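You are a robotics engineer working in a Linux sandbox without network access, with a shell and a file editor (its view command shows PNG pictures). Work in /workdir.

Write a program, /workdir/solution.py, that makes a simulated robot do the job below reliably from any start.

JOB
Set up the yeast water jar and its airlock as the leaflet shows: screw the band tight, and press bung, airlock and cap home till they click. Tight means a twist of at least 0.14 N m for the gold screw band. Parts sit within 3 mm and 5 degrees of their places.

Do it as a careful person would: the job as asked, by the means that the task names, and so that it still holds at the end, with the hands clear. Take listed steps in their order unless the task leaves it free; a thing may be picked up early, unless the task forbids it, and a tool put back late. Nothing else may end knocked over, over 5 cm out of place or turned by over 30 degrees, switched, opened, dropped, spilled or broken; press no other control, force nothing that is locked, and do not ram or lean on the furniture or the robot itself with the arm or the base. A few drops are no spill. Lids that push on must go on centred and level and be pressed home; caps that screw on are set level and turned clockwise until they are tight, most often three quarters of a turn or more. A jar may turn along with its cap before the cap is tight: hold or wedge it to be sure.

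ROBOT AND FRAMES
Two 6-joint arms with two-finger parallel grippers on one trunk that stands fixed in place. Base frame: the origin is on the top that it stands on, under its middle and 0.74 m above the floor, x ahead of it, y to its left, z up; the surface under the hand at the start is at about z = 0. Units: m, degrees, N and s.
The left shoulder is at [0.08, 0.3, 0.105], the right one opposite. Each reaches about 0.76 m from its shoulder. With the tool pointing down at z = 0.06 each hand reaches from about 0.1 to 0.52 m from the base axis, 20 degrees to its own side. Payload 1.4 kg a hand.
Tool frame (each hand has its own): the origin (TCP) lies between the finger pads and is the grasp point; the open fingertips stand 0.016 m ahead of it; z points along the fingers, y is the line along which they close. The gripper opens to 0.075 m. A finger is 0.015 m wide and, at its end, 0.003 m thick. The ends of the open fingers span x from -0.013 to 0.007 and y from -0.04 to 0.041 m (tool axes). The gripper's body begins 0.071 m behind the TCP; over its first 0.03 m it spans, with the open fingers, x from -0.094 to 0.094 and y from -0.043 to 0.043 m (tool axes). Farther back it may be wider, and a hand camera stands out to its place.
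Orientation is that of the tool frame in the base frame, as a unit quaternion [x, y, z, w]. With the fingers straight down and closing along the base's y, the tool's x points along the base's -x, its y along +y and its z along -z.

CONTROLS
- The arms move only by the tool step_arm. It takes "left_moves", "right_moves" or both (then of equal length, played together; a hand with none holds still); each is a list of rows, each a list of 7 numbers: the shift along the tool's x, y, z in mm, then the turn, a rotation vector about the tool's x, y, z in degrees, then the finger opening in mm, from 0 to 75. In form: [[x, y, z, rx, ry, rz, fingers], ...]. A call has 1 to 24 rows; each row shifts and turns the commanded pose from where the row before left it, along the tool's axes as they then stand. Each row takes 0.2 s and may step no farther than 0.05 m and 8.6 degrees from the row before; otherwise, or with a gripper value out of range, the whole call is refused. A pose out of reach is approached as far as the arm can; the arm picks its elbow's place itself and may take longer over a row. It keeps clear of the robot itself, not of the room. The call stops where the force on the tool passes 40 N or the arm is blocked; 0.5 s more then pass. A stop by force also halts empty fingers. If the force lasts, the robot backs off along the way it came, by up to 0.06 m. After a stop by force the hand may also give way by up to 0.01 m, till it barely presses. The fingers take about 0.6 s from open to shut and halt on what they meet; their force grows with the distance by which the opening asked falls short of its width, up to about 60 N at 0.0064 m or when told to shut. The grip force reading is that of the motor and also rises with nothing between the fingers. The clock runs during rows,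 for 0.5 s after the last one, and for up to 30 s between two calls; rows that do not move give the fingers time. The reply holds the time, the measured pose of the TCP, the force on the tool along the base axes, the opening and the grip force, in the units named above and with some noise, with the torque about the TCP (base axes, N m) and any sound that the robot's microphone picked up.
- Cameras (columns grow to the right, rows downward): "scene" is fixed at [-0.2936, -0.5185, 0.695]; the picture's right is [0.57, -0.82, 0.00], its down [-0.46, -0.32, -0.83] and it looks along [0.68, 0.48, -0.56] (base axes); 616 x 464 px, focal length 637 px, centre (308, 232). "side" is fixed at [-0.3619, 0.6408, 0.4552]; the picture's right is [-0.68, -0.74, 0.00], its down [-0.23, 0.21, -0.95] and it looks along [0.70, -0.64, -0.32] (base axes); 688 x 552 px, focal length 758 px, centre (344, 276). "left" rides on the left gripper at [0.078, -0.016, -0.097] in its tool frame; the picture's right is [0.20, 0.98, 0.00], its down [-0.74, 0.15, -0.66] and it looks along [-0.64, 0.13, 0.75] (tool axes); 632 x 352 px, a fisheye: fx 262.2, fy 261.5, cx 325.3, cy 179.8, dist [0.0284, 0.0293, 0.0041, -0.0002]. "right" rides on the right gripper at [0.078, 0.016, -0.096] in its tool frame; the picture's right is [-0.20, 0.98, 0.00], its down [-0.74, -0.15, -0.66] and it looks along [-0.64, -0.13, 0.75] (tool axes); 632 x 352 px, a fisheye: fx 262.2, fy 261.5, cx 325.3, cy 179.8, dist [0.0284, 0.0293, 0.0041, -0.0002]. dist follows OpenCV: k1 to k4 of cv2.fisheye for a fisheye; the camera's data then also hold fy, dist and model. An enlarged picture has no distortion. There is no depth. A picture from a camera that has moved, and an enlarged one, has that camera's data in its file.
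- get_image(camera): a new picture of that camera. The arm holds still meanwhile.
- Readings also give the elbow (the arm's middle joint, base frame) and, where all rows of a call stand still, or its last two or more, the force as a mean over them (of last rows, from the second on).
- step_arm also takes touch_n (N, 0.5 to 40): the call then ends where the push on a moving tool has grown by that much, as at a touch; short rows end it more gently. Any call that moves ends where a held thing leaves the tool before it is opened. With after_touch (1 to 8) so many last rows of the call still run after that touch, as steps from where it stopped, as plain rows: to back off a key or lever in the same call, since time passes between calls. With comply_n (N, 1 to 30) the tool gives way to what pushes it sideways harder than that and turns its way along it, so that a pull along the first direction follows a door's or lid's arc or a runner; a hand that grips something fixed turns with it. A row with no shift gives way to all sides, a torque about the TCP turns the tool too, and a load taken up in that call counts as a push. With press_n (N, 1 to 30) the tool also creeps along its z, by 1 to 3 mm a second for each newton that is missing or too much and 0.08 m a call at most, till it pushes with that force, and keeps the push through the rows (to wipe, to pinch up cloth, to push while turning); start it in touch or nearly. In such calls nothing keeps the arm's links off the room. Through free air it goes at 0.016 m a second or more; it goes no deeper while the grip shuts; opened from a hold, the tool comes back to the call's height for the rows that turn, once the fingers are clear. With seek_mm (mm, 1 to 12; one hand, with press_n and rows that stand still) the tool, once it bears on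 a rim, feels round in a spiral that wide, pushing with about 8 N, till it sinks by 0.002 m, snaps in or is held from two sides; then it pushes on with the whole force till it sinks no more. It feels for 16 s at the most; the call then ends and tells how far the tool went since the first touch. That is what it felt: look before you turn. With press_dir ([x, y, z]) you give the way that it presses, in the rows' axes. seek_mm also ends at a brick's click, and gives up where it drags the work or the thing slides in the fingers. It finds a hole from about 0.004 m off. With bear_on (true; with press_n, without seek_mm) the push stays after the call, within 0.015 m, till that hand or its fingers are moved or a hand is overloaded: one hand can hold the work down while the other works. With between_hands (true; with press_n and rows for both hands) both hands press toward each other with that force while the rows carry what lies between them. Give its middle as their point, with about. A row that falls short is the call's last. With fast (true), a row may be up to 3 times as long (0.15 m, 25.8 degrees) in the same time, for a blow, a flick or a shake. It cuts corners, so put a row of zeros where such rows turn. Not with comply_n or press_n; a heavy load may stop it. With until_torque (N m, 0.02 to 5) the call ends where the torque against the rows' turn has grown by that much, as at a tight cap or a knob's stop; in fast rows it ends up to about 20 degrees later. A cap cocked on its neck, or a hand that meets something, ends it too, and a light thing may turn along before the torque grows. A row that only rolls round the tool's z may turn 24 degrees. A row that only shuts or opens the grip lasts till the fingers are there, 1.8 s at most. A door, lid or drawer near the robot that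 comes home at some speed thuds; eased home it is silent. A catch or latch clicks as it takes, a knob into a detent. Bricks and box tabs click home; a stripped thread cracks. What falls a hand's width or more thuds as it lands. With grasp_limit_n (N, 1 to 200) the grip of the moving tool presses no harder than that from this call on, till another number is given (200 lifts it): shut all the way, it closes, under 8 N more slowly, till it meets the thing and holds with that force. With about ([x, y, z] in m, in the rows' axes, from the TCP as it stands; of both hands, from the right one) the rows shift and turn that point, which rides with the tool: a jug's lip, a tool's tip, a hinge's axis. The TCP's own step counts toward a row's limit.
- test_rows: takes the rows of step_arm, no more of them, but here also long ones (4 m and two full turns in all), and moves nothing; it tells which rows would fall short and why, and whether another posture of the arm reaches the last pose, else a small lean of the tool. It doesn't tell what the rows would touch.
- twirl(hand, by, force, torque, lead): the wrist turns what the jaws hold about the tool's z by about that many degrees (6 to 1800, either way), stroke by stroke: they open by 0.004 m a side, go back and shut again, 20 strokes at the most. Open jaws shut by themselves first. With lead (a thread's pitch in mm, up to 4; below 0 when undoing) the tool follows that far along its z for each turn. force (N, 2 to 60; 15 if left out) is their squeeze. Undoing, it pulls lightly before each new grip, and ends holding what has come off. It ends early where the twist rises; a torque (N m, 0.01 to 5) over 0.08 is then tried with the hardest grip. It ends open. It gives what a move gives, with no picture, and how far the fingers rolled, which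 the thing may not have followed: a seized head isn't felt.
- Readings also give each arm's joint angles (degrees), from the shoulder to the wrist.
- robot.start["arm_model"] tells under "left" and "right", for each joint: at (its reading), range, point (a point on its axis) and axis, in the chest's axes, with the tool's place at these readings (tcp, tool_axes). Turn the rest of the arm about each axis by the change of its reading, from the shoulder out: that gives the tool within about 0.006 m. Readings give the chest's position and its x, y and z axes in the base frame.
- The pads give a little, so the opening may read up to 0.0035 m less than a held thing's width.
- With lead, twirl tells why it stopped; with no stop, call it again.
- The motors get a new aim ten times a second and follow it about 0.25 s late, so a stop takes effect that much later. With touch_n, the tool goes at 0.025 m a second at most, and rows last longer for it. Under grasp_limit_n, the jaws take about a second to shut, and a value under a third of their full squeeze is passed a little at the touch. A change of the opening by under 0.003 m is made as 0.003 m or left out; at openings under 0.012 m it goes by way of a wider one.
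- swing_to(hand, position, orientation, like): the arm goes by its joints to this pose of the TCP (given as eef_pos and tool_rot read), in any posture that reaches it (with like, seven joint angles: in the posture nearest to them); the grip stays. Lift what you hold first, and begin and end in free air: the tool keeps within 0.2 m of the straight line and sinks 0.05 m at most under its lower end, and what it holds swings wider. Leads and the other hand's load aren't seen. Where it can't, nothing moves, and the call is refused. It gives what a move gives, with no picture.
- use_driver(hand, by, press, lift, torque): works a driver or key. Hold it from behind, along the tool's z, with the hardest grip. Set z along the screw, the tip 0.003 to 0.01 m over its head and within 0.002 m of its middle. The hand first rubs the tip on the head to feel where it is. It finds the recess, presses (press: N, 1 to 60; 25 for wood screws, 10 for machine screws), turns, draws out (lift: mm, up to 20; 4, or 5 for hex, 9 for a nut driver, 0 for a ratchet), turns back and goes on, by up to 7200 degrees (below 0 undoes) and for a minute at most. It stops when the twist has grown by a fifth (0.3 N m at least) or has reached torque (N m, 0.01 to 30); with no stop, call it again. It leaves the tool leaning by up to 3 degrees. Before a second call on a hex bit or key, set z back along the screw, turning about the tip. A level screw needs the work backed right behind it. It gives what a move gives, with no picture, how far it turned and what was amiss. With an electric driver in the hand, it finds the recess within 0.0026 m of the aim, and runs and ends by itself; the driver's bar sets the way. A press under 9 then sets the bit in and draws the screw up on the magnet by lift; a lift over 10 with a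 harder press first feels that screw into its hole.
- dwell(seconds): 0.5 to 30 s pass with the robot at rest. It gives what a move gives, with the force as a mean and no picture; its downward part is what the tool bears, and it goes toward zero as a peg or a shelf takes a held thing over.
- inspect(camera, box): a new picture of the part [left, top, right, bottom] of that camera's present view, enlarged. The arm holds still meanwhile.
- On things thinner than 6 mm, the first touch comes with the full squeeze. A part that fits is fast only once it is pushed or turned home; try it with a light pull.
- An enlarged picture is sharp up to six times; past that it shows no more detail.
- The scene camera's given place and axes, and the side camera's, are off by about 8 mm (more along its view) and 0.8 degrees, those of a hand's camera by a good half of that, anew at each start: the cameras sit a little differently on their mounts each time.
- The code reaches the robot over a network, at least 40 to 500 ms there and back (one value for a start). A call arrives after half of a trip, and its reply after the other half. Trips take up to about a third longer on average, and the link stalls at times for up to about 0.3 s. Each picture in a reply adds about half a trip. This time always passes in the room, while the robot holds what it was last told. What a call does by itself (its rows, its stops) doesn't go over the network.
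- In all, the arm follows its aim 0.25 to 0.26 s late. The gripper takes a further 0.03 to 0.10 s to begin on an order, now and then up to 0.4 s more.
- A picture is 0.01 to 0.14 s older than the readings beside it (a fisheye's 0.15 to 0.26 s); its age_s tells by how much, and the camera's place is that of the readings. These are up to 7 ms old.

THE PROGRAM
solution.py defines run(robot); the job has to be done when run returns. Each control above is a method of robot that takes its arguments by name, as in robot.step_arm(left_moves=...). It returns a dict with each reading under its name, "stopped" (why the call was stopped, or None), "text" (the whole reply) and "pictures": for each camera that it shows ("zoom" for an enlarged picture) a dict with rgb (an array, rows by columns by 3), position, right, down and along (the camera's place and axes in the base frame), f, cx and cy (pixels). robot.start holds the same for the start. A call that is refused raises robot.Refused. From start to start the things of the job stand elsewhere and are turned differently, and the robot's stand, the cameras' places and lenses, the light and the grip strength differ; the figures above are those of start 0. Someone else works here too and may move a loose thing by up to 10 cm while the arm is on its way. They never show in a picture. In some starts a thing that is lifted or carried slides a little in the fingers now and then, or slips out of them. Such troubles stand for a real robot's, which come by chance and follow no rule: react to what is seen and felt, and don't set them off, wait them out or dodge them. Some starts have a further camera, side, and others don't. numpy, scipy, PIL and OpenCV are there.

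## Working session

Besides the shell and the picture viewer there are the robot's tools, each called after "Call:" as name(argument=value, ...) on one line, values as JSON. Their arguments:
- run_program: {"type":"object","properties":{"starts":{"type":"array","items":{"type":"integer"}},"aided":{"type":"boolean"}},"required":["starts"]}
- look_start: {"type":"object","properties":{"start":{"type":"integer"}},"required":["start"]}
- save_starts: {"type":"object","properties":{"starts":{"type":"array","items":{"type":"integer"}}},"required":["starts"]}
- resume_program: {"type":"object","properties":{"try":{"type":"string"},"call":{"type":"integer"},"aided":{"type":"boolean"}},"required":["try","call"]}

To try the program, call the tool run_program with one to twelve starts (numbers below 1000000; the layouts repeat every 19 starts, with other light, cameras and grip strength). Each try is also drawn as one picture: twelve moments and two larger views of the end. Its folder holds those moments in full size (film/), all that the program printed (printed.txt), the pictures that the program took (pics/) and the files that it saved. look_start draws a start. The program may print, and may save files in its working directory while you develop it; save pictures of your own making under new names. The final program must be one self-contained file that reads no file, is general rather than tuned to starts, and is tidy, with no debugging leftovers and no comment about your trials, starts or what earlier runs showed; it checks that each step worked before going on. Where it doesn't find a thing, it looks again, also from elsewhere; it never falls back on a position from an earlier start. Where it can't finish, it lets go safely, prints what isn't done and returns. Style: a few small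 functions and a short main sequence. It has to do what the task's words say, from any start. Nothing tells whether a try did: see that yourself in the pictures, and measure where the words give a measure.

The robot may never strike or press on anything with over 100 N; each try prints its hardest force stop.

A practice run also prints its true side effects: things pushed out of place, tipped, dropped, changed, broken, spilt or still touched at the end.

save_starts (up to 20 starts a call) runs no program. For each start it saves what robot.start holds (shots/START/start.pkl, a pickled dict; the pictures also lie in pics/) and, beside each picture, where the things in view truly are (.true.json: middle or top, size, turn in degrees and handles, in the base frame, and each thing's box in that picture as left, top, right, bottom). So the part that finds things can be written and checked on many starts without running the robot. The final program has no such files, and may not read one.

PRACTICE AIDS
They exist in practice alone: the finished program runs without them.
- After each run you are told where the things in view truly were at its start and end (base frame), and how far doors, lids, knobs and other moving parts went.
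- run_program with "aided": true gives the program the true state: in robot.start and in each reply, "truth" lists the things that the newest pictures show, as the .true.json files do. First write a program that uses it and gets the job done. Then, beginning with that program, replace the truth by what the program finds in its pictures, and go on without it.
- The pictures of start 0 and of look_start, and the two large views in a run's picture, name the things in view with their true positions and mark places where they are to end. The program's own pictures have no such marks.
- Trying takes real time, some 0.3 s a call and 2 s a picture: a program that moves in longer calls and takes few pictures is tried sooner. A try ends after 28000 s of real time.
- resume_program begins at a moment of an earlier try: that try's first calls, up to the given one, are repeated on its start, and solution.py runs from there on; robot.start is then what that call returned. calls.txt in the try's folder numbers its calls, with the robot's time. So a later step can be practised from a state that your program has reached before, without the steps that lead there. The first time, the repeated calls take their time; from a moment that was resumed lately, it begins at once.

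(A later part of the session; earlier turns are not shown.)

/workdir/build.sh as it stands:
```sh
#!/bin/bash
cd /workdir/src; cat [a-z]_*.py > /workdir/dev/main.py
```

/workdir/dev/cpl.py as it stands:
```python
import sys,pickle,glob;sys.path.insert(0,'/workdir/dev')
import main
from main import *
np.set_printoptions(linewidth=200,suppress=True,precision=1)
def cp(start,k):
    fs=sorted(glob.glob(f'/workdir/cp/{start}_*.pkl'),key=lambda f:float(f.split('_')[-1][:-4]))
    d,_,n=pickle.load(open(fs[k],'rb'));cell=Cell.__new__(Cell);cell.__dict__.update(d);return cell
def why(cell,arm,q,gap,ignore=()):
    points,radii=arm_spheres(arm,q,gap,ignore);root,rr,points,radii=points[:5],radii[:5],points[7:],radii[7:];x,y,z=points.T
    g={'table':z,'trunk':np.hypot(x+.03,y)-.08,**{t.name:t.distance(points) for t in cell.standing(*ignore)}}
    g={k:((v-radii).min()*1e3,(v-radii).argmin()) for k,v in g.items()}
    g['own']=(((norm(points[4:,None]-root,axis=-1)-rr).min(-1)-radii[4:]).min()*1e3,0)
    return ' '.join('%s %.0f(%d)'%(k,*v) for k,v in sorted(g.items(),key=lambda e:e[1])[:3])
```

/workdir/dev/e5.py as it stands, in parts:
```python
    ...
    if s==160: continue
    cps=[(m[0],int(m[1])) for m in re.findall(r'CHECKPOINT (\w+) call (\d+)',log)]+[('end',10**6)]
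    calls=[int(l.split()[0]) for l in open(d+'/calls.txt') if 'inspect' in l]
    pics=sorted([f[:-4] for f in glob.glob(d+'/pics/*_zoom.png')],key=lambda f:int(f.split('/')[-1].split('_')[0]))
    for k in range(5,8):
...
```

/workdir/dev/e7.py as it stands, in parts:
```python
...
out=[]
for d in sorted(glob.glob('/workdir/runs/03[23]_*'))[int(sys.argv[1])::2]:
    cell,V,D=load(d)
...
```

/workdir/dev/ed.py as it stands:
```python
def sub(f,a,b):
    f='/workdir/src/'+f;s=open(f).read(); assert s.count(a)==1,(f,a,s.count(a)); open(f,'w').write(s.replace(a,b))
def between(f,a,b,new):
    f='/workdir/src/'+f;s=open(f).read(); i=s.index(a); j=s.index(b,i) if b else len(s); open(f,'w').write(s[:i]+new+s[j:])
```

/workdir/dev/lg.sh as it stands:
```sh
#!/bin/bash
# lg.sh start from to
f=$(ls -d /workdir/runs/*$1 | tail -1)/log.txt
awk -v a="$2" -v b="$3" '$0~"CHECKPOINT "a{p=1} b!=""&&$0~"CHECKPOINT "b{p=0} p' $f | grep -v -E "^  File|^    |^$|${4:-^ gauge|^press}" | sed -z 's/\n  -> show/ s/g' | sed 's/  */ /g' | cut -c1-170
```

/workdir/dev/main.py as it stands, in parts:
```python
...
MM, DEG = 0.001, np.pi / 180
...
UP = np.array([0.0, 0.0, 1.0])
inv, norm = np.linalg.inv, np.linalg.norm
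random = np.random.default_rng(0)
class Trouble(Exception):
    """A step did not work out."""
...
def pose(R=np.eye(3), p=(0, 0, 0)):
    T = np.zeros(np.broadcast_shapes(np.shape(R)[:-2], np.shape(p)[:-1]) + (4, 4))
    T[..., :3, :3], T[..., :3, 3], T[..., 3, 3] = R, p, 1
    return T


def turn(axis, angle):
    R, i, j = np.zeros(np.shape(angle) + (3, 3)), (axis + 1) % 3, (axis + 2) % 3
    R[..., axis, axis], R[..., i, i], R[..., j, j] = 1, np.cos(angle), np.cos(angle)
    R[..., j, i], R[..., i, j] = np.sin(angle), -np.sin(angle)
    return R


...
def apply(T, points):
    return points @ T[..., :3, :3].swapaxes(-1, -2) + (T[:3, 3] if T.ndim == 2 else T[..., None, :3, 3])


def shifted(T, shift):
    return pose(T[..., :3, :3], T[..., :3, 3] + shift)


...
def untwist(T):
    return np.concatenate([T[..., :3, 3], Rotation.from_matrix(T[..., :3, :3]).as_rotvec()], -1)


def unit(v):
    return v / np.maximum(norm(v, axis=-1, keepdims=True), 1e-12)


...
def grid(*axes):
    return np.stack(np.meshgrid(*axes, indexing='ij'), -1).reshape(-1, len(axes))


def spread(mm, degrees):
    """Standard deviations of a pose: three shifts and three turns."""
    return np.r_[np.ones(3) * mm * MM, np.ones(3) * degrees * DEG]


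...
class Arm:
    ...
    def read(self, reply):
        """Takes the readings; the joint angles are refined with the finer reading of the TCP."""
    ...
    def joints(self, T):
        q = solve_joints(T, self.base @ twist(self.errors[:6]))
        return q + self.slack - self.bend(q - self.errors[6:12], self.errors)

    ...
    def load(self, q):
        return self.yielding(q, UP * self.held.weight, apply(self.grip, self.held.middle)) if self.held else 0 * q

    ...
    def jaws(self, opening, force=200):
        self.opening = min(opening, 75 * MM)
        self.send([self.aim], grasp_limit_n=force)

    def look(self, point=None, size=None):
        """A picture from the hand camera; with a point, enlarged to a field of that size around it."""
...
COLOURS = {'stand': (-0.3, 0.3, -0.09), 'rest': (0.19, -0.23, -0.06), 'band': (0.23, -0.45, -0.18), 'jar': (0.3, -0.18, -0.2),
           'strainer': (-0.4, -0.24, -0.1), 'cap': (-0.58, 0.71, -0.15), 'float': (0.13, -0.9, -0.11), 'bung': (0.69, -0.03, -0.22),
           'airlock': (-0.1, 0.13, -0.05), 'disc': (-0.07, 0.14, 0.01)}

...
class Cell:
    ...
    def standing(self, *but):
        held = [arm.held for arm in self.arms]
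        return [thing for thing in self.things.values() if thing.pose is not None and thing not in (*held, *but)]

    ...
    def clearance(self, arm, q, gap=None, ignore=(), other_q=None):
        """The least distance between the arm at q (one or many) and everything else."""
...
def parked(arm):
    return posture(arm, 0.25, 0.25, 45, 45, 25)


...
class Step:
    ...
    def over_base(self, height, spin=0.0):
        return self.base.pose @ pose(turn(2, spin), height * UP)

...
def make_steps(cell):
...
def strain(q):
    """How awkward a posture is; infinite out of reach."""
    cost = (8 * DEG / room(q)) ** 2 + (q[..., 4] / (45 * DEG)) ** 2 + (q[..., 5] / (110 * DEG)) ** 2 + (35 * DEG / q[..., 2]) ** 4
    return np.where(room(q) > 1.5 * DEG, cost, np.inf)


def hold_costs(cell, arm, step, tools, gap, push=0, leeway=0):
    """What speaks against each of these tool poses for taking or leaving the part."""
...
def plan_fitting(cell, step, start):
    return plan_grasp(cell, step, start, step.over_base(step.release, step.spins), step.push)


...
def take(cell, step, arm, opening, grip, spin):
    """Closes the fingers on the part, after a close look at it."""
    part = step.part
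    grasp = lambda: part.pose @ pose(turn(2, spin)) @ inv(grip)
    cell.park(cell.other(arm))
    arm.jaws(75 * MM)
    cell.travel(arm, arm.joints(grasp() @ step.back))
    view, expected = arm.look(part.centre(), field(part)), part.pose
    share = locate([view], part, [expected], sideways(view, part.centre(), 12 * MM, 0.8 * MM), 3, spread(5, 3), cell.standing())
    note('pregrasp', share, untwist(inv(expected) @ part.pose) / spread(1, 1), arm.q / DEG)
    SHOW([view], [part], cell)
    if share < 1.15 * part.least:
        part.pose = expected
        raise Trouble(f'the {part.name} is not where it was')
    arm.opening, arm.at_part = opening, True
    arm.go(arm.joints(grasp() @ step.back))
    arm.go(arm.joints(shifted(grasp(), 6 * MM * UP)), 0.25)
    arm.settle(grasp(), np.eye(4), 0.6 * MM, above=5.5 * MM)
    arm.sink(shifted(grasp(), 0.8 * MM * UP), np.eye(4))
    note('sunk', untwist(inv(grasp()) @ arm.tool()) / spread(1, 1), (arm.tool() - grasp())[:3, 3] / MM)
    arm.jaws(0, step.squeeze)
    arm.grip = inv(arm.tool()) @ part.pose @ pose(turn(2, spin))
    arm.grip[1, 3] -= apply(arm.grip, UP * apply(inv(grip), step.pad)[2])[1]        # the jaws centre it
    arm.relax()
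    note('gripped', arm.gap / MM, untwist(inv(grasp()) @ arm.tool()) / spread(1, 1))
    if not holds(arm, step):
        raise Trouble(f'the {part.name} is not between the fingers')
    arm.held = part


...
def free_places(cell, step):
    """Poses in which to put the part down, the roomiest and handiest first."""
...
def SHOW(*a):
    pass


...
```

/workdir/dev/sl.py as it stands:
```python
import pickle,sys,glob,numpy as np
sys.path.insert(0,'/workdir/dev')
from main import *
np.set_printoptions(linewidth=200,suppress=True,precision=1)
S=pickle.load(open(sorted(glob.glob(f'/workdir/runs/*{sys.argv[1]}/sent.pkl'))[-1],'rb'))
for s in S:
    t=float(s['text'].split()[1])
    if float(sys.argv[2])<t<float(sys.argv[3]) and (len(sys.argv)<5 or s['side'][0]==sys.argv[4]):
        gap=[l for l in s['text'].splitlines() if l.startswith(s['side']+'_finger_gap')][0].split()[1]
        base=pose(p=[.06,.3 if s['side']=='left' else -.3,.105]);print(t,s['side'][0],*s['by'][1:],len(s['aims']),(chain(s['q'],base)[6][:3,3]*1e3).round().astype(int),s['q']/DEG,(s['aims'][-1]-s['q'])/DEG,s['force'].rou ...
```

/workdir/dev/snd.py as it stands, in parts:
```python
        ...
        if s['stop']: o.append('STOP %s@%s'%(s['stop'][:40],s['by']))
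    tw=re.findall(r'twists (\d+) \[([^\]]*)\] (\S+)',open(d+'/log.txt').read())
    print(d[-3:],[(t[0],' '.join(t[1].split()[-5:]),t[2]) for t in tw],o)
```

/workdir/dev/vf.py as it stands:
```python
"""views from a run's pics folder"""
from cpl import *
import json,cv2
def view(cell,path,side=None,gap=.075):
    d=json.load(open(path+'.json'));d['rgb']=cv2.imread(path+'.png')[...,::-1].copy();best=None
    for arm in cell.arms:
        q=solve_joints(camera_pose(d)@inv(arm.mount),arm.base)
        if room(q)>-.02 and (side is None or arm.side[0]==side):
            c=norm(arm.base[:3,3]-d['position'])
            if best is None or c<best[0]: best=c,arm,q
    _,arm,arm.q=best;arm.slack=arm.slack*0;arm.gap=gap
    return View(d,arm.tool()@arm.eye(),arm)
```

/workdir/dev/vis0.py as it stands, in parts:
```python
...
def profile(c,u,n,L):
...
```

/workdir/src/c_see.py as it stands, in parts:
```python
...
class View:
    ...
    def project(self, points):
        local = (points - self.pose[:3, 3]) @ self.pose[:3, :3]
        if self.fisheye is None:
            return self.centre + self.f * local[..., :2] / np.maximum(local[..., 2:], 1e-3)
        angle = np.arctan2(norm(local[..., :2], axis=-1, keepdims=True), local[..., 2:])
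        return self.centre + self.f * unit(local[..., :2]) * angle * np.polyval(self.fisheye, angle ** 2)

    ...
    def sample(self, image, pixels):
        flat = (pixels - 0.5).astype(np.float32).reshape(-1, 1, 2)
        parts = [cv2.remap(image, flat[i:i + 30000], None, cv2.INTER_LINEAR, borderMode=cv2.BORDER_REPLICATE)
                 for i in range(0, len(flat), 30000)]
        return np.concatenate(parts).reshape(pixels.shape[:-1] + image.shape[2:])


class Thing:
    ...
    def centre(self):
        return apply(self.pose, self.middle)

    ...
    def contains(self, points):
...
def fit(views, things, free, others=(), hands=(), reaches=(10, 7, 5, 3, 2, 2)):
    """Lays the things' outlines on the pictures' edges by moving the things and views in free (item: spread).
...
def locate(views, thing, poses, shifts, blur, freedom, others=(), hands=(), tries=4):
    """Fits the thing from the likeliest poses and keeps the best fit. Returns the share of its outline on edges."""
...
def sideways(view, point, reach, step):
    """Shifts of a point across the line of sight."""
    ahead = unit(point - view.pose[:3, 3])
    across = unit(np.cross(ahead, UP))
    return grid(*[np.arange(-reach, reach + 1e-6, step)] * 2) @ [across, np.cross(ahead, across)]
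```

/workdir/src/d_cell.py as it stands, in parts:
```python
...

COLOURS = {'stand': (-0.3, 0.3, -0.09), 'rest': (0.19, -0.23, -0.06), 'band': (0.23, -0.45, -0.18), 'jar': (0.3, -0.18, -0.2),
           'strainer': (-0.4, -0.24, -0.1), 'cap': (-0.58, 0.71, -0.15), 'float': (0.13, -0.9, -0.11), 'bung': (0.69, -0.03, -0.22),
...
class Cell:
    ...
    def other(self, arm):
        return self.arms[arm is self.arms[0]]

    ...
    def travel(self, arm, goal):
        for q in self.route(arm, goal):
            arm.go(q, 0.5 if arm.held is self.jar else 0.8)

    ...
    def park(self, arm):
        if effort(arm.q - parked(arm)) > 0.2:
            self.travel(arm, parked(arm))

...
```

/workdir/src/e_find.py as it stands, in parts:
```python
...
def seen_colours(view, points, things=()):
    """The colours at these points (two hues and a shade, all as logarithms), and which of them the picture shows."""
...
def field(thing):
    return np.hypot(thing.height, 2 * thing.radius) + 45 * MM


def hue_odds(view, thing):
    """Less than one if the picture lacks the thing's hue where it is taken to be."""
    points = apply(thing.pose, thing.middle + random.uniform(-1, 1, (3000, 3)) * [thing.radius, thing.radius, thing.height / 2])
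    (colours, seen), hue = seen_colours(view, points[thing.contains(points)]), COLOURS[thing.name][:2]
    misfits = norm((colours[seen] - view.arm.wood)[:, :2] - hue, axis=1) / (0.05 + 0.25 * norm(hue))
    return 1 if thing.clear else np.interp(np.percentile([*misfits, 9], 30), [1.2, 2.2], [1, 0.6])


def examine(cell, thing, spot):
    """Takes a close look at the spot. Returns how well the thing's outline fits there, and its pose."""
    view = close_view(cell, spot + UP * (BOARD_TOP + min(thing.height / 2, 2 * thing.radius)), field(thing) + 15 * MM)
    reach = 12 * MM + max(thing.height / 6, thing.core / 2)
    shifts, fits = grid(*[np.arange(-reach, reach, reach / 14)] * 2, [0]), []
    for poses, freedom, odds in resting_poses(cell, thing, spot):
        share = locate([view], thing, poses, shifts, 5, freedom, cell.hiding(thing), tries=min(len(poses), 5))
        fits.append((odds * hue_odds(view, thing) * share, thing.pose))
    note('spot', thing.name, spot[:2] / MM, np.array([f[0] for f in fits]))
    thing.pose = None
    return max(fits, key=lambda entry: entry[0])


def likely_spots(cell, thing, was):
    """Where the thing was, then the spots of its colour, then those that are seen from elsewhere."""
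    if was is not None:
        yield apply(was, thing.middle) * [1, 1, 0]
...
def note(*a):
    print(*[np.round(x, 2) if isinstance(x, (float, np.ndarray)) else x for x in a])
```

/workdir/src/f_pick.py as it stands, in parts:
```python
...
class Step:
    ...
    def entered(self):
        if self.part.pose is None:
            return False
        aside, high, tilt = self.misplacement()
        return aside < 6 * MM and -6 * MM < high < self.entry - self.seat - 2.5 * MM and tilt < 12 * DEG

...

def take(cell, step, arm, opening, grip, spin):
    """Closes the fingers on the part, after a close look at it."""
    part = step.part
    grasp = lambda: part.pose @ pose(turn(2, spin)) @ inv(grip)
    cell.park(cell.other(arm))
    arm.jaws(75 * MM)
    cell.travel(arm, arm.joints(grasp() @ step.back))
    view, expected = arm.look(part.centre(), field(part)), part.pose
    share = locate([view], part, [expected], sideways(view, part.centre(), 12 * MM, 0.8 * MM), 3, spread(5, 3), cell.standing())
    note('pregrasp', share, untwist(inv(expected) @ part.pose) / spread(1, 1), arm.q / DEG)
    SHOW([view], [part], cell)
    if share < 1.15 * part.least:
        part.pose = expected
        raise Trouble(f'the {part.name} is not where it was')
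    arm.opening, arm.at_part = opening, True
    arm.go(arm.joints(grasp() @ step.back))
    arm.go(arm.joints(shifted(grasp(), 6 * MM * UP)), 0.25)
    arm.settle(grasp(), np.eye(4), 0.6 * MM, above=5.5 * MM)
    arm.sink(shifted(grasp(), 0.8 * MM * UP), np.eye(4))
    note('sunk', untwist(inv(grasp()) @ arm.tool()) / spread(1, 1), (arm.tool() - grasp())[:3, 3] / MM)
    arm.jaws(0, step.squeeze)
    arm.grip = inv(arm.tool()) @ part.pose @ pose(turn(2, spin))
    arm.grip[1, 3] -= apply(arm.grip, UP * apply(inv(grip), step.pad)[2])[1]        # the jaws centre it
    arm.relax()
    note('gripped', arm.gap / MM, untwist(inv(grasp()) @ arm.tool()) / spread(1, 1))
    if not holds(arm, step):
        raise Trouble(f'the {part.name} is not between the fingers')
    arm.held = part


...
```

View /tmp/m.png

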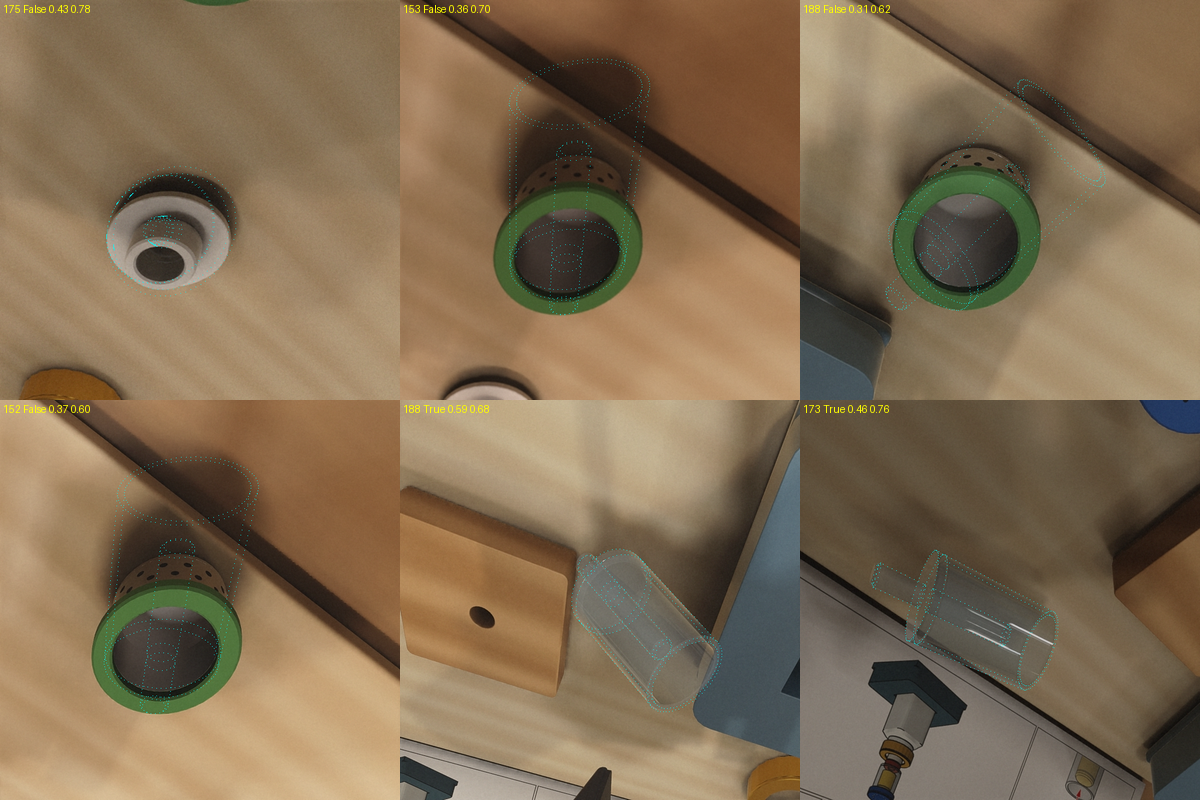

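```bash
cd /workdir; cat > /tmp/p.py <<'EOF'
import sys;sys.path.insert(0,'/workdir/dev')
from ed import *
between('e_find.py','def hue_odds','def examine','''def hue_odds(view, thing):
    """Less than one if the picture lacks the thing's hue where it is taken to be."""
    points = apply(thing.pose, thing.middle + random.uniform(-1, 1, (3000, 3)) * [thing.radius, thing.radius, thing.height / 2])
    (colours, seen), hue = seen_colours(view, points[thing.contains(points)]), COLOURS[thing.name][:2]
    misfits = norm((colours[seen] - view.arm.wood)[:, :2] - hue, axis=1) / (0.05 + 0.25 * norm(hue))
    return np.interp(np.percentile([*misfits, 9], 30), [1.2, 2.2], [1, 0.6])


def veil_odds(view, thing):
    """Less than one unless the picture is a little bluer just inside the rim of the thing's body than just outside."""
    rings = grid(np.arange(0, 360, 10) * DEG, thing.profile[thing.profile[:, 0] == thing.radius, 1])
    pixels = view.project(apply(thing.pose, turn(2, rings[:, 0])[:, :, 0] * thing.radius + rings[:, 1:] * UP))
    hull = cv2.convexHull(pixels.astype(np.float32))[:, 0]
    rim = np.vstack([np.linspace(a, b, int(norm(b - a) / 3) + 1) for a, b in zip(hull, np.roll(hull, 1, 0))])
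    soft, out = cv2.GaussianBlur(view.smooth, (0, 0), 3), unit(rim - pixels.mean(0))
    inside, outside = (np.log(view.sample(soft, rim + side * out) + 0.03) @ [-1, 0, 1] for side in (-8, 8))
    return np.interp(np.mean(np.abs(inside - outside - 0.16) < 0.14), [0.35, 0.65], [0.5, 1])


def colour_odds(cell, view, thing):
    return 1 if thing is cell.jar else veil_odds(view, thing) if thing.clear else hue_odds(view, thing)


''')
sub('e_find.py','odds * hue_odds(view, thing) * share','odds * colour_odds(cell, view, thing) * share')
sub('c_see.py',"'airlock': (-0.1, 0.13, -0.05), 'disc': (-0.07, 0.14, 0.01)}","'disc': (-0.07, 0.14, 0.01), 'airlock': (-0.1, 0.13, -0.05)}")
EOF
python3 /tmp/p.py; ./build.sh; cat > dev/e9.py <<'EOF'
"""replays first pregrasps"""
from vf import *
import re,rec,time
for d in sorted(glob.glob('/workdir/runs/03[23]_*'))[int(sys.argv[1])::2]:
    s=int(d[-3:]);log=open(d+'/log.txt').read()
    cps=[(m[0],int(m[1])) for m in re.findall(r'CHECKPOINT (\w+) call (\d+)',log)]+[('end',10**6)]
    calls=[int(l.split()[0]) for l in open(d+'/calls.txt') if 'inspect' in l]
    pics=sorted([f[:-4] for f in glob.glob(d+'/pics/*_zoom.png')],key=lambda f:int(f.split('/')[-1].split('_')[0]))
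    print(s,end=' ')
    for k in (0,5):
        if k>=len(cps)-1: continue
        sec=log[log.index('CHECKPOINT '+cps[k][0]):].splitlines()
        if not sec[2].startswith('pregrasp'): continue
        n=np.searchsorted(calls,cps[k][1]+1);cell=cp(s,k);part=make_steps(cell)[k].part;e=part.pose
        v=view(cell,pics[n],sec[1].split()[3][0]);sh=sideways(v,part.centre(),12*MM,.8*MM);ahead=unit(part.centre()-v.pose[:3,3])
        for poses in ([e],shifted(e,np.array([[-5],[0],[5]])*MM*ahead)):
            a=locate([v],part,poses,sh,3,spread(5,3),cell.standing());print(part.name[:3],'%.2f'%a,(untwist(inv(e)@part.pose)[:3]/MM).round().astype(int),end=' ')
        od=veil_odds(v,part) if k else hue_odds(v,part)
        part.pose=e;a=fit([v],[part],{part:spread(5,3)},cell.standing(),(),np.r_[np.geomspace(12,3,7),2,2])[0];print('plain %.2f'%a,'odds %.2f'%od,end=' | ')
    print(flush=True)
EOF
export OMP_NUM_THREADS=1; cd dev; (python3 e9.py 0 > /tmp/a.txt 2>&1 & python3 e9.py 1 > /tmp/b.txt 2>&1; wait); cat /tmp/a.txt /tmp/b.txt | sed 's/  */ /g'
```

```text
152 jar 0.54 [0 0 0] jar 0.57 [0 1 1] plain 0.54 odds 1.00 | air 0.53 [-6 1 2] air 0.53 [-6 1 2] plain 0.39 odds 1.00 | 
156 jar 0.60 [-1 1 1] jar 0.59 [-1 1 1] plain 0.58 odds 1.00 | air 0.46 [ 1 -6 2] air 0.47 [-2 -6 1] plain 0.17 odds 1.00 | 
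161 jar 0.47 [-1 2 0] jar 0.45 [-2 2 0] plain 0.43 odds 1.00 | air 0.41 [-4 1 -2] air 0.41 [-4 1 -2] plain 0.37 odds 1.00 | 
163 jar 0.55 [ 1 0 -2] jar 0.57 [ 2 1 -2] plain 0.58 odds 1.00 | air 0.51 [-5 -3 -1] air 0.51 [-5 -3 -1] plain 0.27 odds 1.00 | 
165 jar 0.51 [ 2 -1 0] jar 0.54 [ 2 -1 0] plain 0.54 odds 1.00 | air 0.42 [-3 3 3] air 0.45 [-2 3 2] plain 0.32 odds 1.00 | 
168 jar 0.50 [ 1 -2 -2] jar 0.50 [ 1 -2 -2] plain 0.52 odds 1.00 | air 0.55 [-2 3 -1] air 0.55 [-2 3 -1] plain 0.40 odds 1.00 | 
171 jar 0.52 [ 1 0 -2] jar 0.55 [ 1 0 -2] plain 0.52 odds 1.00 | air 0.40 [-2 3 0] air 0.44 [2 5 1] plain 0.38 odds 1.00 | 
174 jar 0.56 [ 1 2 -1] jar 0.56 [ 1 2 -1] plain 0.56 odds 1.00 | air 0.52 [-1 -3 2] air 0.52 [-1 -3 2] plain 0.34 odds 1.00 | 
176 jar 0.50 [ 0 -2 -1] jar 0.50 [ 0 -2 -1] plain 0.49 odds 1.00 | 
178 jar 0.55 [ 1 -1 -2] jar 0.55 [ 1 -1 -2] plain 0.50 odds 0.99 | air 0.40 [3 4 0] air 0.42 [-10 -1 3] plain 0.42 odds 0.50 | 
185 jar 0.52 [1 1 0] jar 0.56 [1 0 0] plain 0.52 odds 1.00 | air 0.42 [-1 0 -2] air 0.47 [ 3 -1 -1] plain 0.42 odds 1.00 | 
188 jar 0.60 [ 1 2 -1] jar 0.62 [ 1 2 -1] plain 0.60 odds 1.00 | air 0.56 [0 1 0] air 0.57 [-1 1 0] plain 0.56 odds 1.00 | 
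153 jar 0.52 [0 1 0] jar 0.52 [0 1 0] plain 0.47 odds 1.00 | air 0.49 [-1 0 1] air 0.49 [-1 0 0] plain 0.47 odds 1.00 | 
160 jar 0.54 [ 1 -2 0] jar 0.58 [ 1 -2 -1] plain 0.54 odds 1.00 | 
162 jar 0.49 [1 1 0] jar 0.52 [1 0 0] plain 0.50 odds 1.00 | air 0.39 [ 1 -1 2] air 0.44 [ 2 -1 2] plain 0.38 odds 1.00 | 
164 jar 0.56 [1 2 0] jar 0.57 [1 2 0] plain 0.57 odds 1.00 | air 0.56 [-2 -2 -1] air 0.56 [-2 -2 -1] plain 0.50 odds 1.00 | 
167 jar 0.55 [ 0 0 -1] jar 0.55 [ 0 0 -1] plain 0.56 odds 1.00 | air 0.45 [-2 -1 0] air 0.50 [ 0 -1 -2] plain 0.43 odds 1.00 | 
170 jar 0.51 [-1 -1 -2] jar 0.52 [-1 -1 -2] plain 0.48 odds 1.00 | air 0.52 [-2 3 1] air 0.52 [-2 3 1] plain 0.27 odds 1.00 | 
173 jar 0.42 [-1 -2 1] jar 0.52 [ 0 -6 -1] plain 0.56 odds 1.00 | 
175 jar 0.56 [1 2 0] jar 0.61 [-1 1 0] plain 0.60 odds 1.00 | 
177 jar 0.54 [0 1 0] jar 0.60 [ 1 1 -1] plain 0.54 odds 1.00 | air 0.50 [-5 0 2] air 0.50 [-5 0 2] plain 0.41 odds 1.00 | 
179 jar 0.50 [ 1 2 -1] jar 0.50 [ 1 2 -1] plain 0.51 odds 1.00 | air 0.43 [ 1 -4 1] air 0.46 [ 3 -3 2] plain 0.30 odds 1.00 | 
187 jar 0.56 [ 0 -1 0] jar 0.56 [ 0 -1 0] plain 0.55 odds 1.00 | air 0.46 [-2 1 -2] air 0.45 [-2 1 -2] plain 0.31 odds 1.00 | 
189 jar 0.49 [2 0 0] jar 0.51 [ 2 0 -1] plain 0.49 odds 1.00 | air 0.51 [-1 2 3] air 0.51 [-5 2 3] plain 0.36 odds 1.00 | Traceback (most recent call last):
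  File "/tmp/p.py", line 28, in <module>
    sub('c_see.py',"'airlock': (-0.1, 0.13, -0.05), 'disc': (-0.07, 0.14, 0.01)}","'disc': (-0.07, 0.14, 0.01), 'airlock': (-0.1, 0.13, -0.05)}")
    ~~~^^^^^^^^^^^^^^^^^^^^^^^^^^^^^^^^^^^^^^^^^^^^^^^^^^^^^^^^^^^^^^^^^^^^^^^^^^^^^^^^^^^^^^^^^^^^^^^^^^^^^^^^^^^^^^^^^^^^^^^^^^^^^^^^^^^^^^^^^^
  File "/workdir/dev/ed.py", line 2, in sub
    f='/workdir/src/'+f;s=open(f).read(); assert s.count(a)==1,(f,a,s.count(a)); open(f,'w').write(s.replace(a,b))
                                                 ^^^^^^^^^^^^^
AssertionError: ('/workdir/src/c_see.py', "'airlock': (-0.1, 0.13, -0.05), 'disc': (-0.07, 0.14, 0.01)}", 0)
```

```bash
cd /workdir; cat > /tmp/p.py <<'EOF'
import sys;sys.path.insert(0,'/workdir/dev')
from ed import *
sub('d_cell.py' if 'COLOURS = ' in open('/workdir/src/d_cell.py').read() else 'c_see.py',"'airlock': (-0.1, 0.13, -0.05), 'disc': (-0.07, 0.14, 0.01)}","'disc': (-0.07, 0.14, 0.01), 'airlock': (-0.1, 0.13, -0.05)}")
sub('e_find.py','return 1 if thing is cell.jar else veil_odds(view, thing) if thing.clear else hue_odds(view, thing)','return veil_odds(view, thing) if thing is cell.airlock else hue_odds(view, thing)')
between('f_pick.py','def take(cell','    arm.opening, arm.at_part = opening','''def sight_part(cell, arm, step):
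    """Corrects the part's pose by a close look from the hand that is to take it."""
    part, expected, middle = step.part, step.part.pose, step.part.centre()
    view, on_board = arm.look(middle, field(part)), not step.entered()
    poses = shifted(expected, np.arange(-6, 7, 3)[:, None] * MM * unit(middle - view.pose[:3, 3]))
    fits = [(locate([view], part, poses, sideways(view, middle, reach, 0.8 * MM), 3, spread(5, 3), cell.standing()), part.pose)
            for reach in (2.4 * MM, 12 * MM)]
    share, part.pose = max(fits, key=lambda entry: entry[0])
    note('pregrasp', share, untwist(inv(expected) @ part.pose) / spread(1, 1), arm.q / DEG, colour_odds(cell, view, part))
    SHOW([view], [part], cell)
    if share * (colour_odds(cell, view, part) if on_board else 1) < 1.15 * part.least:
        part.pose = expected
        raise Trouble(f'the {part.name} is not where it was')


def take(cell, step, arm, opening, grip, spin):
    """Closes the fingers on the part."""
    part = step.part
    grasp = lambda: part.pose @ pose(turn(2, spin)) @ inv(grip)
    cell.park(cell.other(arm))
    arm.jaws(75 * MM)
    cell.travel(arm, arm.joints(grasp() @ step.back))
    sight_part(cell, arm, step)
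''')
EOF
python3 /tmp/p.py; ./build.sh; cd dev; python3 sl.py 175 295 320; python3 - <<'EOF'
import pickle
S=pickle.load(open('/workdir/runs/033_start175/sent.pkl','rb'))
import numpy as np
np.set_printoptions(suppress=True,precision=1)
for s in S[-3:]:
    if s['stop']: print(s['text'][:1500]);print(s['aims']*57.3)
EOF
grep -l "out of reach" /workdir/runs/0[23]*/log.txt
```

```text
296.7 r go take 2 [135 196 107] [80.9 43.  50.  65.   5.2 27.2] [ 0.1 -0.5  1.2 -1.1  0.5  0.5] [0 3 0] 0.0621 
298.7 r go take 7 [144 213  69] [80.2 46.4 53.  57.9  5.2 26.2] [-0.5  1.6  0.8 -1.  -0.3 -0.8] [0 0 1] 0.0621 
299.9 r nudge settle 3 [145 213  69] [80.3 46.4 53.  57.8  5.9 26.5] [-0.1  0.6  0.   0.1  0.3  0.2] [ 0  0 -1] 0.0621 
301.2 r nudge settle 3 [145 212  68] [80.4 46.5 52.9 58.1  6.2 26.9] [-0.1  0.5  0.  -0.3 -0.  -0. ] [ 1 -1  0] 0.0621 
302.4 r nudge settle 3 [144 215  68] [80.5 46.5 53.  57.4  6.2 26.9] [-0.1  0.5 -0.1  0.5 -0.  -0. ] [0 0 0] 0.0621 
303.6 r nudge settle 3 [143 211  58] [80.5 47.  53.9 57.4  6.1 26.9] [ 0.  -0.1 -0.9  0.4  0.1 -0. ] [ 0 -1  0] 0.0621 out of reach
304.5 r let_go free_hands 1 [143 209  54] [80.5 47.5 53.9 57.8  6.1 26.8] [-0.  -0.5  0.  -0.4  0.   0.1] [ 0 -2  0] 0.0621 
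305.5 r let_go free_hands 1 [143 209  54] [80.5 47.5 53.9 57.9  6.1 26.9] [-0.  -0.5  0.1 -0.4  0.  -0. ] [ 0 -1  1] 0.075 
307.3 r go withdraw 6 [132 190  82] [81.3 47.1 47.7 68.3  6.1 28.1] [ 0.4 -4.2  0.1 -0.5  0.8  0.8] [ 1 -1 -2] 0.075 
310.9 r go travel 13 [391  17 232] [46.  25.5 52.1 68.9 11.3 19.7] [-1.3 -4.7  4.1 -3.3 -1.2 -0.7] [2 2 2] 0.075 
316.0 r go travel 22 [ 251 -465  272] [-39.6 -12.7  82.7  80.4   3.1   4.6] [-3.7 -0.4  4.4 -1.6 -4.6 -2.5] [1 0 1] 0.075 
/workdir/runs/027_start140/log.txt
/workdir/runs/027_start150/log.txt
/workdir/runs/033_start175/log.txt
```

```bash
cd /workdir/dev; python3 - <<'EOF'
import pickle
import numpy as np
np.set_printoptions(suppress=True,precision=1)
for r in ['033_start175','027_start140','027_start150']:
  try: S=pickle.load(open(f'/workdir/runs/{r}/sent.pkl','rb'))
  except: continue
  for s in S:
    if s['stop'] and 'reach' in s['stop']: print(r,s['by'],[l for l in s['text'].splitlines() if 'reach' in l]);print(s['aims'][-3:]*57.3)
EOF
grep -h "^plan strainer" ../runs/03[23]*/log.txt | sort -k3,3n | tail -8
```

```text
033_start175 ['play', 'nudge', 'settle'] ["right hand out of reach, approached as far as the arm can: row 2 (row 2: the arm would meet the robot's body; short by 0.003 m and 1.0 degrees)"]
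[[80.5 47.  53.  57.8  6.2 26.9]
 [80.5 49.7 53.  59.1  6.2 26.9]
 [80.5 47.  53.  57.8  6.2 26.9]]
027_start140 ['play', 'go', 'take'] ["right hand out of reach, approached as far as the arm can: row 5 (row 5: the arm would meet the robot's body; short by 0.009 m and 0.0 degrees)"]
[[-20.6 -37.  147.4  53.1 -20.6 -43.3]
 [-18.8 -36.2 149.1  50.  -19.9 -41.4]
 [-17.9 -35.8 150.   48.5 -19.5 -40.5]]
027_start140 ['play', 'go', 'take'] ["right hand out of reach, approached as far as the arm can: row 5 (row 5: the arm would meet the robot's body; short by 0.01 m and 0.0 degrees)"]
[[-20.5 -37.1 147.3  53.5 -20.6 -43.2]
 [-18.7 -36.3 149.1  50.3 -20.  -41.3]
 [-17.8 -35.9 150.   48.7 -19.6 -40.4]]
027_start150 ['play', 'go', 'travel'] ['left hand out of reach, approached as far as the arm can: row 16 (row 16: joint 4 at its end (1 is at the shoulder); short by 0.004 m and 3.0 degrees)']
[[ 17.6 -22.  106.2  87.2  24.5  63.9]
 [ 20.2 -20.8 105.4  88.3  27.8  71.1]
 [ 21.5 -20.1 104.9  88.8  29.4  74.7]]
027_start150 ['play', 'go', 'travel'] ['left hand out of reach, approached as far as the arm can: row 14 (row 14: joint 4 at its end (1 is at the shoulder); short by 0.005 m and 3.0 degrees)']
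[[ 21.6 -20.  105.2  87.5  24.9  66.7]
 [ 24.8 -18.3 104.3  88.6  28.3  74.7]
 [ 26.4 -17.5 103.8  89.1  30.   78.7]]
plan strainer 5.81 left 62.5 25.0 21.0 0
plan strainer 5.82 left 62.5 30.0 21.0 0
plan strainer 5.9 left 62.5 20.0 21.0 0
plan strainer 5.93 right 62.5 20.0 21.0 0
plan strainer 6.05 right 62.5 20.0 21.0 0
plan strainer 6.27 left 62.5 20.0 21.0 0
plan strainer 6.54 left 62.5 25.0 21.0 0
plan strainer 7.78 right 62.5 35.0 21.0 0
```

```bash
cd /workdir/dev; cat > /tmp/q.py <<'EOF'
import sys;sys.path.insert(0,'/workdir/dev')
from cpl import *
for s in (175,156,164,170):
    cell=cp(s,1);step=make_steps(cell)[1];A=cell.arms
    for arm in A:
        _h=main.hold_costs
        main.hold_costs=lambda c,a,*x,**k:_h(c,a,*x,**k)+(0 if a is arm else np.inf)
        c,p=plan_fitting(cell,step,step.part.pose);main.hold_costs=_h
        if p: q=arm.joints(step.part.pose@pose(turn(2,p[3]))@inv(p[2]));print(s,q/DEG,why(cell,arm,q,p[1],(step.part,)),cell.clearance(arm,q,p[1],(step.part,cell.board),parked(cell.other(arm)))/MM)
EOF
python3 /tmp/q.py
```

```text
plan strainer 6.3 left 62.5 25.0 21.0 0
175 [-30.8 -36.8 146.7  59.4  21.6  60.7] own 18(0) board 18(11) table 30(11) 13.000862234918506
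plan strainer 6.05 right 62.5 20.0 21.0 0
175 [80.  47.4 53.6 56.9  5.  26.7] board 18(10) trunk 29(0) table 31(10) 7.571295445648347
plan strainer 6.24 left 62.5 25.0 21.0 0
156 [-30.8 -38.  147.5  57.5  20.6  54.2] board 16(11) own 16(0) table 29(11) 11.471074496676145
plan strainer 5.93 right 62.5 20.0 21.0 0
156 [79.9 46.8 54.5 56.4  4.8 26.8] board 17(10) table 30(10) trunk 30(0) 8.348572180061732
plan strainer 6.54 left 62.5 25.0 21.0 0
164 [-57.5 -36.  145.8  58.4 -21.4 -68.2] own 15(0) board 18(10) table 31(10) 10.110543970973637
plan strainer 6.57 right 62.5 30.0 21.0 0
164 [ 73.4  40.7  67.2  51.4 -20.3 -41.2] board 17(11) table 31(11) trunk 49(0) 13.970167500913709
plan strainer 5.9 left 62.5 20.0 21.0 0
170 [-49.1 -37.  146.1  59.5 -16.3 -56.6] own 15(0) board 17(10) table 30(10) 10.143306549516259
plan strainer 6.67 right 62.5 30.0 21.0 0
170 [ 74.5  42.8  63.8  50.1 -21.6 -41.1] stand 13(173) board 17(10) table 30(10) 10.000286368985579
```

View /workdir/runs/033_start175/film.png

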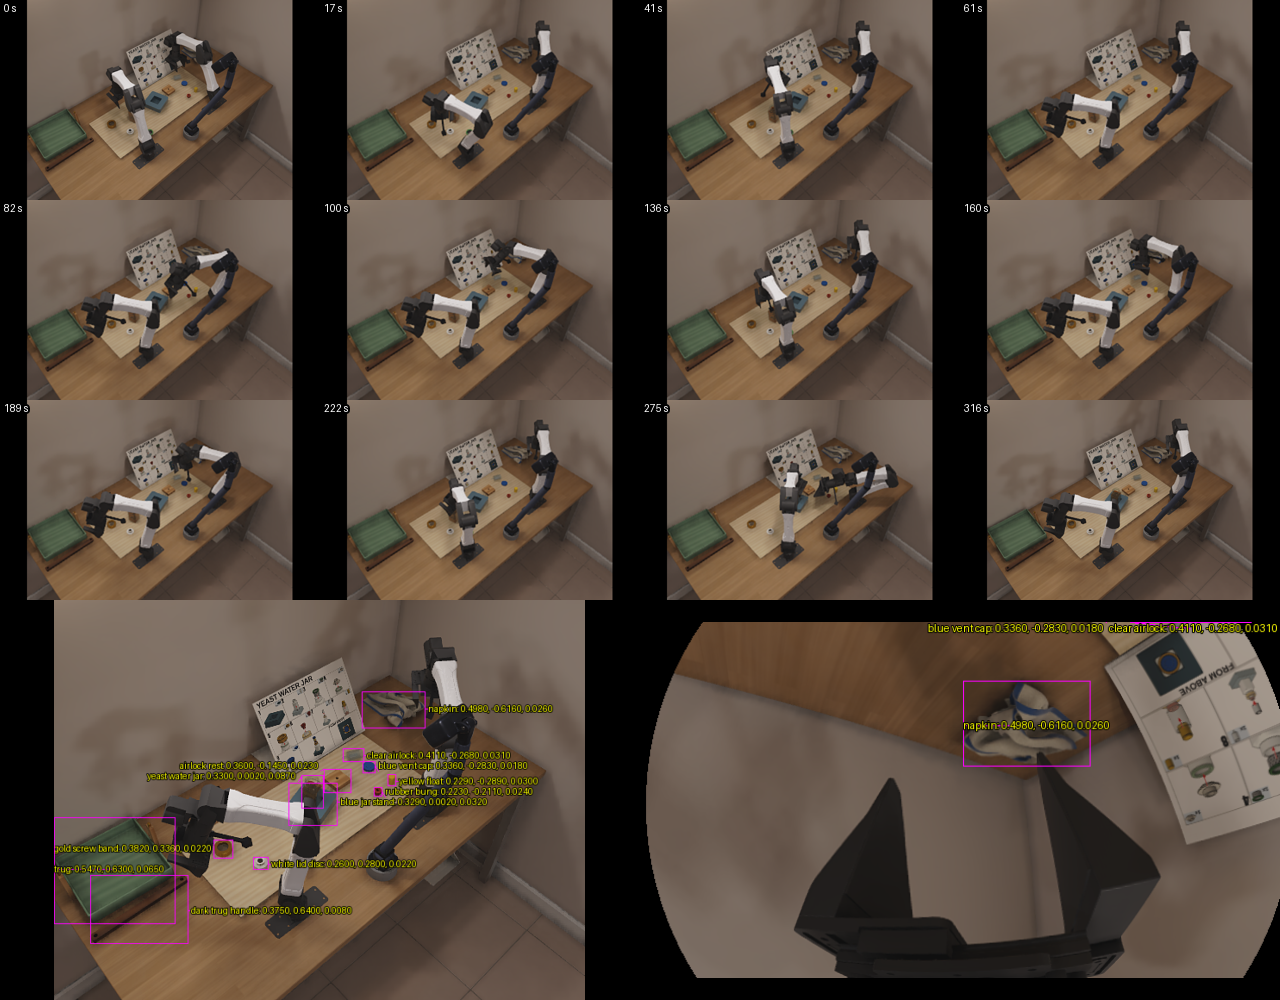

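```bash
cd /workdir/dev; bash lg.sh 177 float | tail -42 | head -30; cat > /tmp/q.py <<'EOF'
import sys;sys.path.insert(0,'/workdir/dev')
from cpl import *
cell=cp(177,7);step=make_steps(cell)[7]
print({t.name:(t.centre()/MM).round() for t in cell.standing()},cell.searching)
for arm in cell.arms:
  for tilt in step.tilts[::2]:
    grip=step.grip(tilt,step.grip_heights[0]);goals=step.over_base(step.release,step.spins)
    there=hold_costs(cell,arm,step,goals@inv(grip),step.width+8*MM,22)
    T=step.part.pose@pose(turn(2,step.spins))@inv(grip)
    here=hold_costs(cell,arm,step,T,step.width+8*MM)
    q=arm.joints(T);k=strain(q).argmin();qq=arm.joints(goals@inv(grip));kk=strain(qq).argmin()
    print(arm.side,tilt/DEG,there.min(),here.min(),why(cell,arm,q[k],step.width+8*MM,(step.part,)),'|',qq[kk]/DEG,why(cell,arm,qq[kk],step.width+8*MM,(step.part,)))
EOF
python3 /tmp/q.py
```

```text
plan cap inf
plan cap inf
plan cap inf
plan cap inf
plan cap inf
plan cap inf
plan cap inf
plan cap inf
plan cap inf
plan cap inf
plan cap inf
plan cap inf
plan cap inf
plan cap inf
plan cap inf
plan cap inf
plan cap inf
plan cap inf
plan cap inf
plan cap inf
plan cap inf
plan cap inf
plan cap inf
plan cap inf
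plan cap inf
plan cap inf
plan cap inf
plan cap inf
plan cap inf
plan cap inf
{'board': array([360.,  73.,   7.]), 'rest': array([404., -91.,  23.]), 'stand': array([409.,  82.,  32.]), 'jar': array([409.,  82.,  87.]), 'strainer': array([410.,  83., 142.]), 'disc': array([411.,  82., 160.]), 'band': array([410.,  82., 152.]), 'bung': array([411.,  82., 169.]), 'airlock': array([411.,  82., 199.]), 'float': array([411.,  82., 205.]), 'cap': array([ 462., -249.,   17.])} False
left 5.0 inf inf own 0(0) trunk 66(173) disc 81(147) | [ -30.    44.7  -57.5  191.7   -5.3 -121.4] own -13(0) trunk 121(173) jar 205(173)
left 14.999999999999998 inf inf own 22(0) trunk 70(173) airlock 75(105) | [ -33.8   46.5  -57.5  196.3  -13.1 -126. ] own 4(0) trunk 126(173) airlock 201(3)
left 25.0 inf inf own 47(0) airlock 68(105) float 75(105) | [-33.7  26.8  41.9  81.6  -1.5   1. ] airlock 8(16) float 14(8) bung 50(11)
left 35.0 1.9698092118922215 inf own 44(0) airlock 61(107) float 70(107) | [-33.8  12.1  66.5  61.7  -1.6   1. ] airlock 7(16) float 14(8) bung 49(10)
right 5.0 inf 0.8955518729273956 board 4(11) table 16(11) rest 73(168) | [ 49.1  53.3 -56.8 180.1  -2.1 -42.9] own -2(0) trunk 103(107) rest 208(8)
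right 14.999999999999998 inf 0.8204824463688541 board 3(11) table 15(11) rest 73(163) | [ 46.6  51.5 -56.8 175.2  -9.6 -44.5] own -24(0) trunk 97(107) rest 210(8)
right 25.0 inf 0.8951576670062573 board 2(11) table 15(11) rest 73(158) | [ 43.9  50.1 -56.8 170.1 -17.6 -45.3] own -16(0) trunk 94(107) rest 217(8)
right 35.0 inf 1.038527755208528 board 2(11) table 14(11) rest 74(158) | [ 41.   49.2 -56.8 164.7 -25.9 -45.3] own 18(0) trunk 94(107) stand 222(6)
```

```bash
cd /workdir/dev; bash lg.sh 177 cap | grep -v "inf$" | head; bash lg.sh 177 cap | wc -l;  cat > /tmp/q.py <<'EOF'
import sys;sys.path.insert(0,'/workdir/dev')
from cpl import *
cell=cp(177,7);step=make_steps(cell)[7]
P=free_places(cell,step)
for p in P[:7]:
    print((p[:3,3]/MM).round(),p[2,2].round(2),end=' ');plan_fitting(cell,step,p)
    arm=cell.arms[0]
    for tilt in (35*DEG,40*DEG):
        grip=step.grip(tilt,step.grip_heights[0]);T=p@pose(turn(2,step.spins))@inv(grip);q=arm.joints(T);k=strain(q).argmin()
        print('    ',hold_costs(cell,arm,step,T,step.width+8*MM).min(),q[k]/DEG,why(cell,arm,q[k],step.width+8*MM,(step.part,)))
print(cell.board.pose)
EOF
python3 /tmp/q.py
```

```text
CHECKPOINT cap call 798 t 1249.1
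plan cap 3.97 left 61.0 35.0 6.5 0
plan cap 4.07 left 61.0 35.0 6.5 0
plan cap 4.0 left 61.0 35.0 6.5 0
plan cap 4.17 left 61.0 35.0 6.5 0
plan cap 3.93 left 61.0 35.0 6.5 0
plan cap 4.18 left 61.0 35.0 6.5 0
TROUBLE cap no hand can take the cap as it lies
cpu 185 t 1272.2
65
[282. -28.  12.] 1.0 plan cap 3.97 left 61.0 35.0 6.5 0
     0.9565777620901303 [-57.    9.7 119.8  10.8   1.4   5.2] board 2(10) table 15(11) stand 28(168)
     1.0406010517808186 [-56.8   6.7 126.    2.6   1.8   5.1] board 2(10) table 15(11) stand 28(168)
[241.  31.  12.] 1.0 plan cap 4.07 left 61.0 35.0 6.5 0
     1.0608741286326162 [-57.1  -5.6 135.9  10.1   1.4   5.1] board 2(10) table 15(11) stand 43(83)
     1.1822471558055467 [-56.8  -9.  141.5   3.    1.8   5.1] board 1(10) table 15(11) stand 45(83)
[243. -89.  12.] 1.0 plan cap 4.0 left 61.0 35.0 6.5 0
     0.9823511223404242 [-66.3  16.4 111.2  12.6  -0.5   2.5] board 2(10) table 15(11) rest 77(119)
     1.0722850915124218 [-66.3  13.4 117.7   4.   -0.4   2.4] board 2(10) table 15(11) rest 78(119)
[239. 111.  12.] 1.0 plan cap 4.17 left 61.0 35.0 6.5 0
     1.154485206453807 [-48.3 -21.8 147.8  14.4  -0.5   2.5] board 1(10) table 15(11) own 46(0)
     1.3821083244888581 [-48.2 -26.4 152.8   9.   -0.4   2.5] board 1(10) table 15(11) own 40(0)
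[ 284. -148.   12.] 1.0 plan cap 3.93 left 61.0 35.0 6.5 0
     0.9211707694331921 [-64.8  30.7  90.2  19.2   0.4   3.8] board 2(10) table 15(11) rest 48(59)
     0.9785206208327378 [-64.7  27.4  97.9   9.8   0.6   3.7] board 2(10) table 15(11) rest 49(59)
[278. 172.  12.] 1.0 plan cap 4.18 left 61.0 35.0 6.5 0
     1.1694387269211313 [-33.  -24.1 149.1  15.5  -2.1   0.3] board 2(10) table 15(10) own 38(0)
     1.3968455024481283 [-33.2 -28.9 154.   10.4  -2.3   0.3] board 1(10) table 15(10) own 32(0)
[276. -28.  35.] 0.0 plan cap inf
     inf [-41.3  85.4 -57.7 195.9  30.8 -23.7] airlock 37(3) float 43(3) own 50(0)
     inf [-41.8  83.3 -57.7 192.6  28.9 -26.7] airlock 39(3) own 44(0) float 46(3)
[[ 1.  -0.   0.   0.4]
 [ 0.   1.  -0.   0.1]
 [-0.   0.   1.   0. ]
 [ 0.   0.   0.   1. ]]
```

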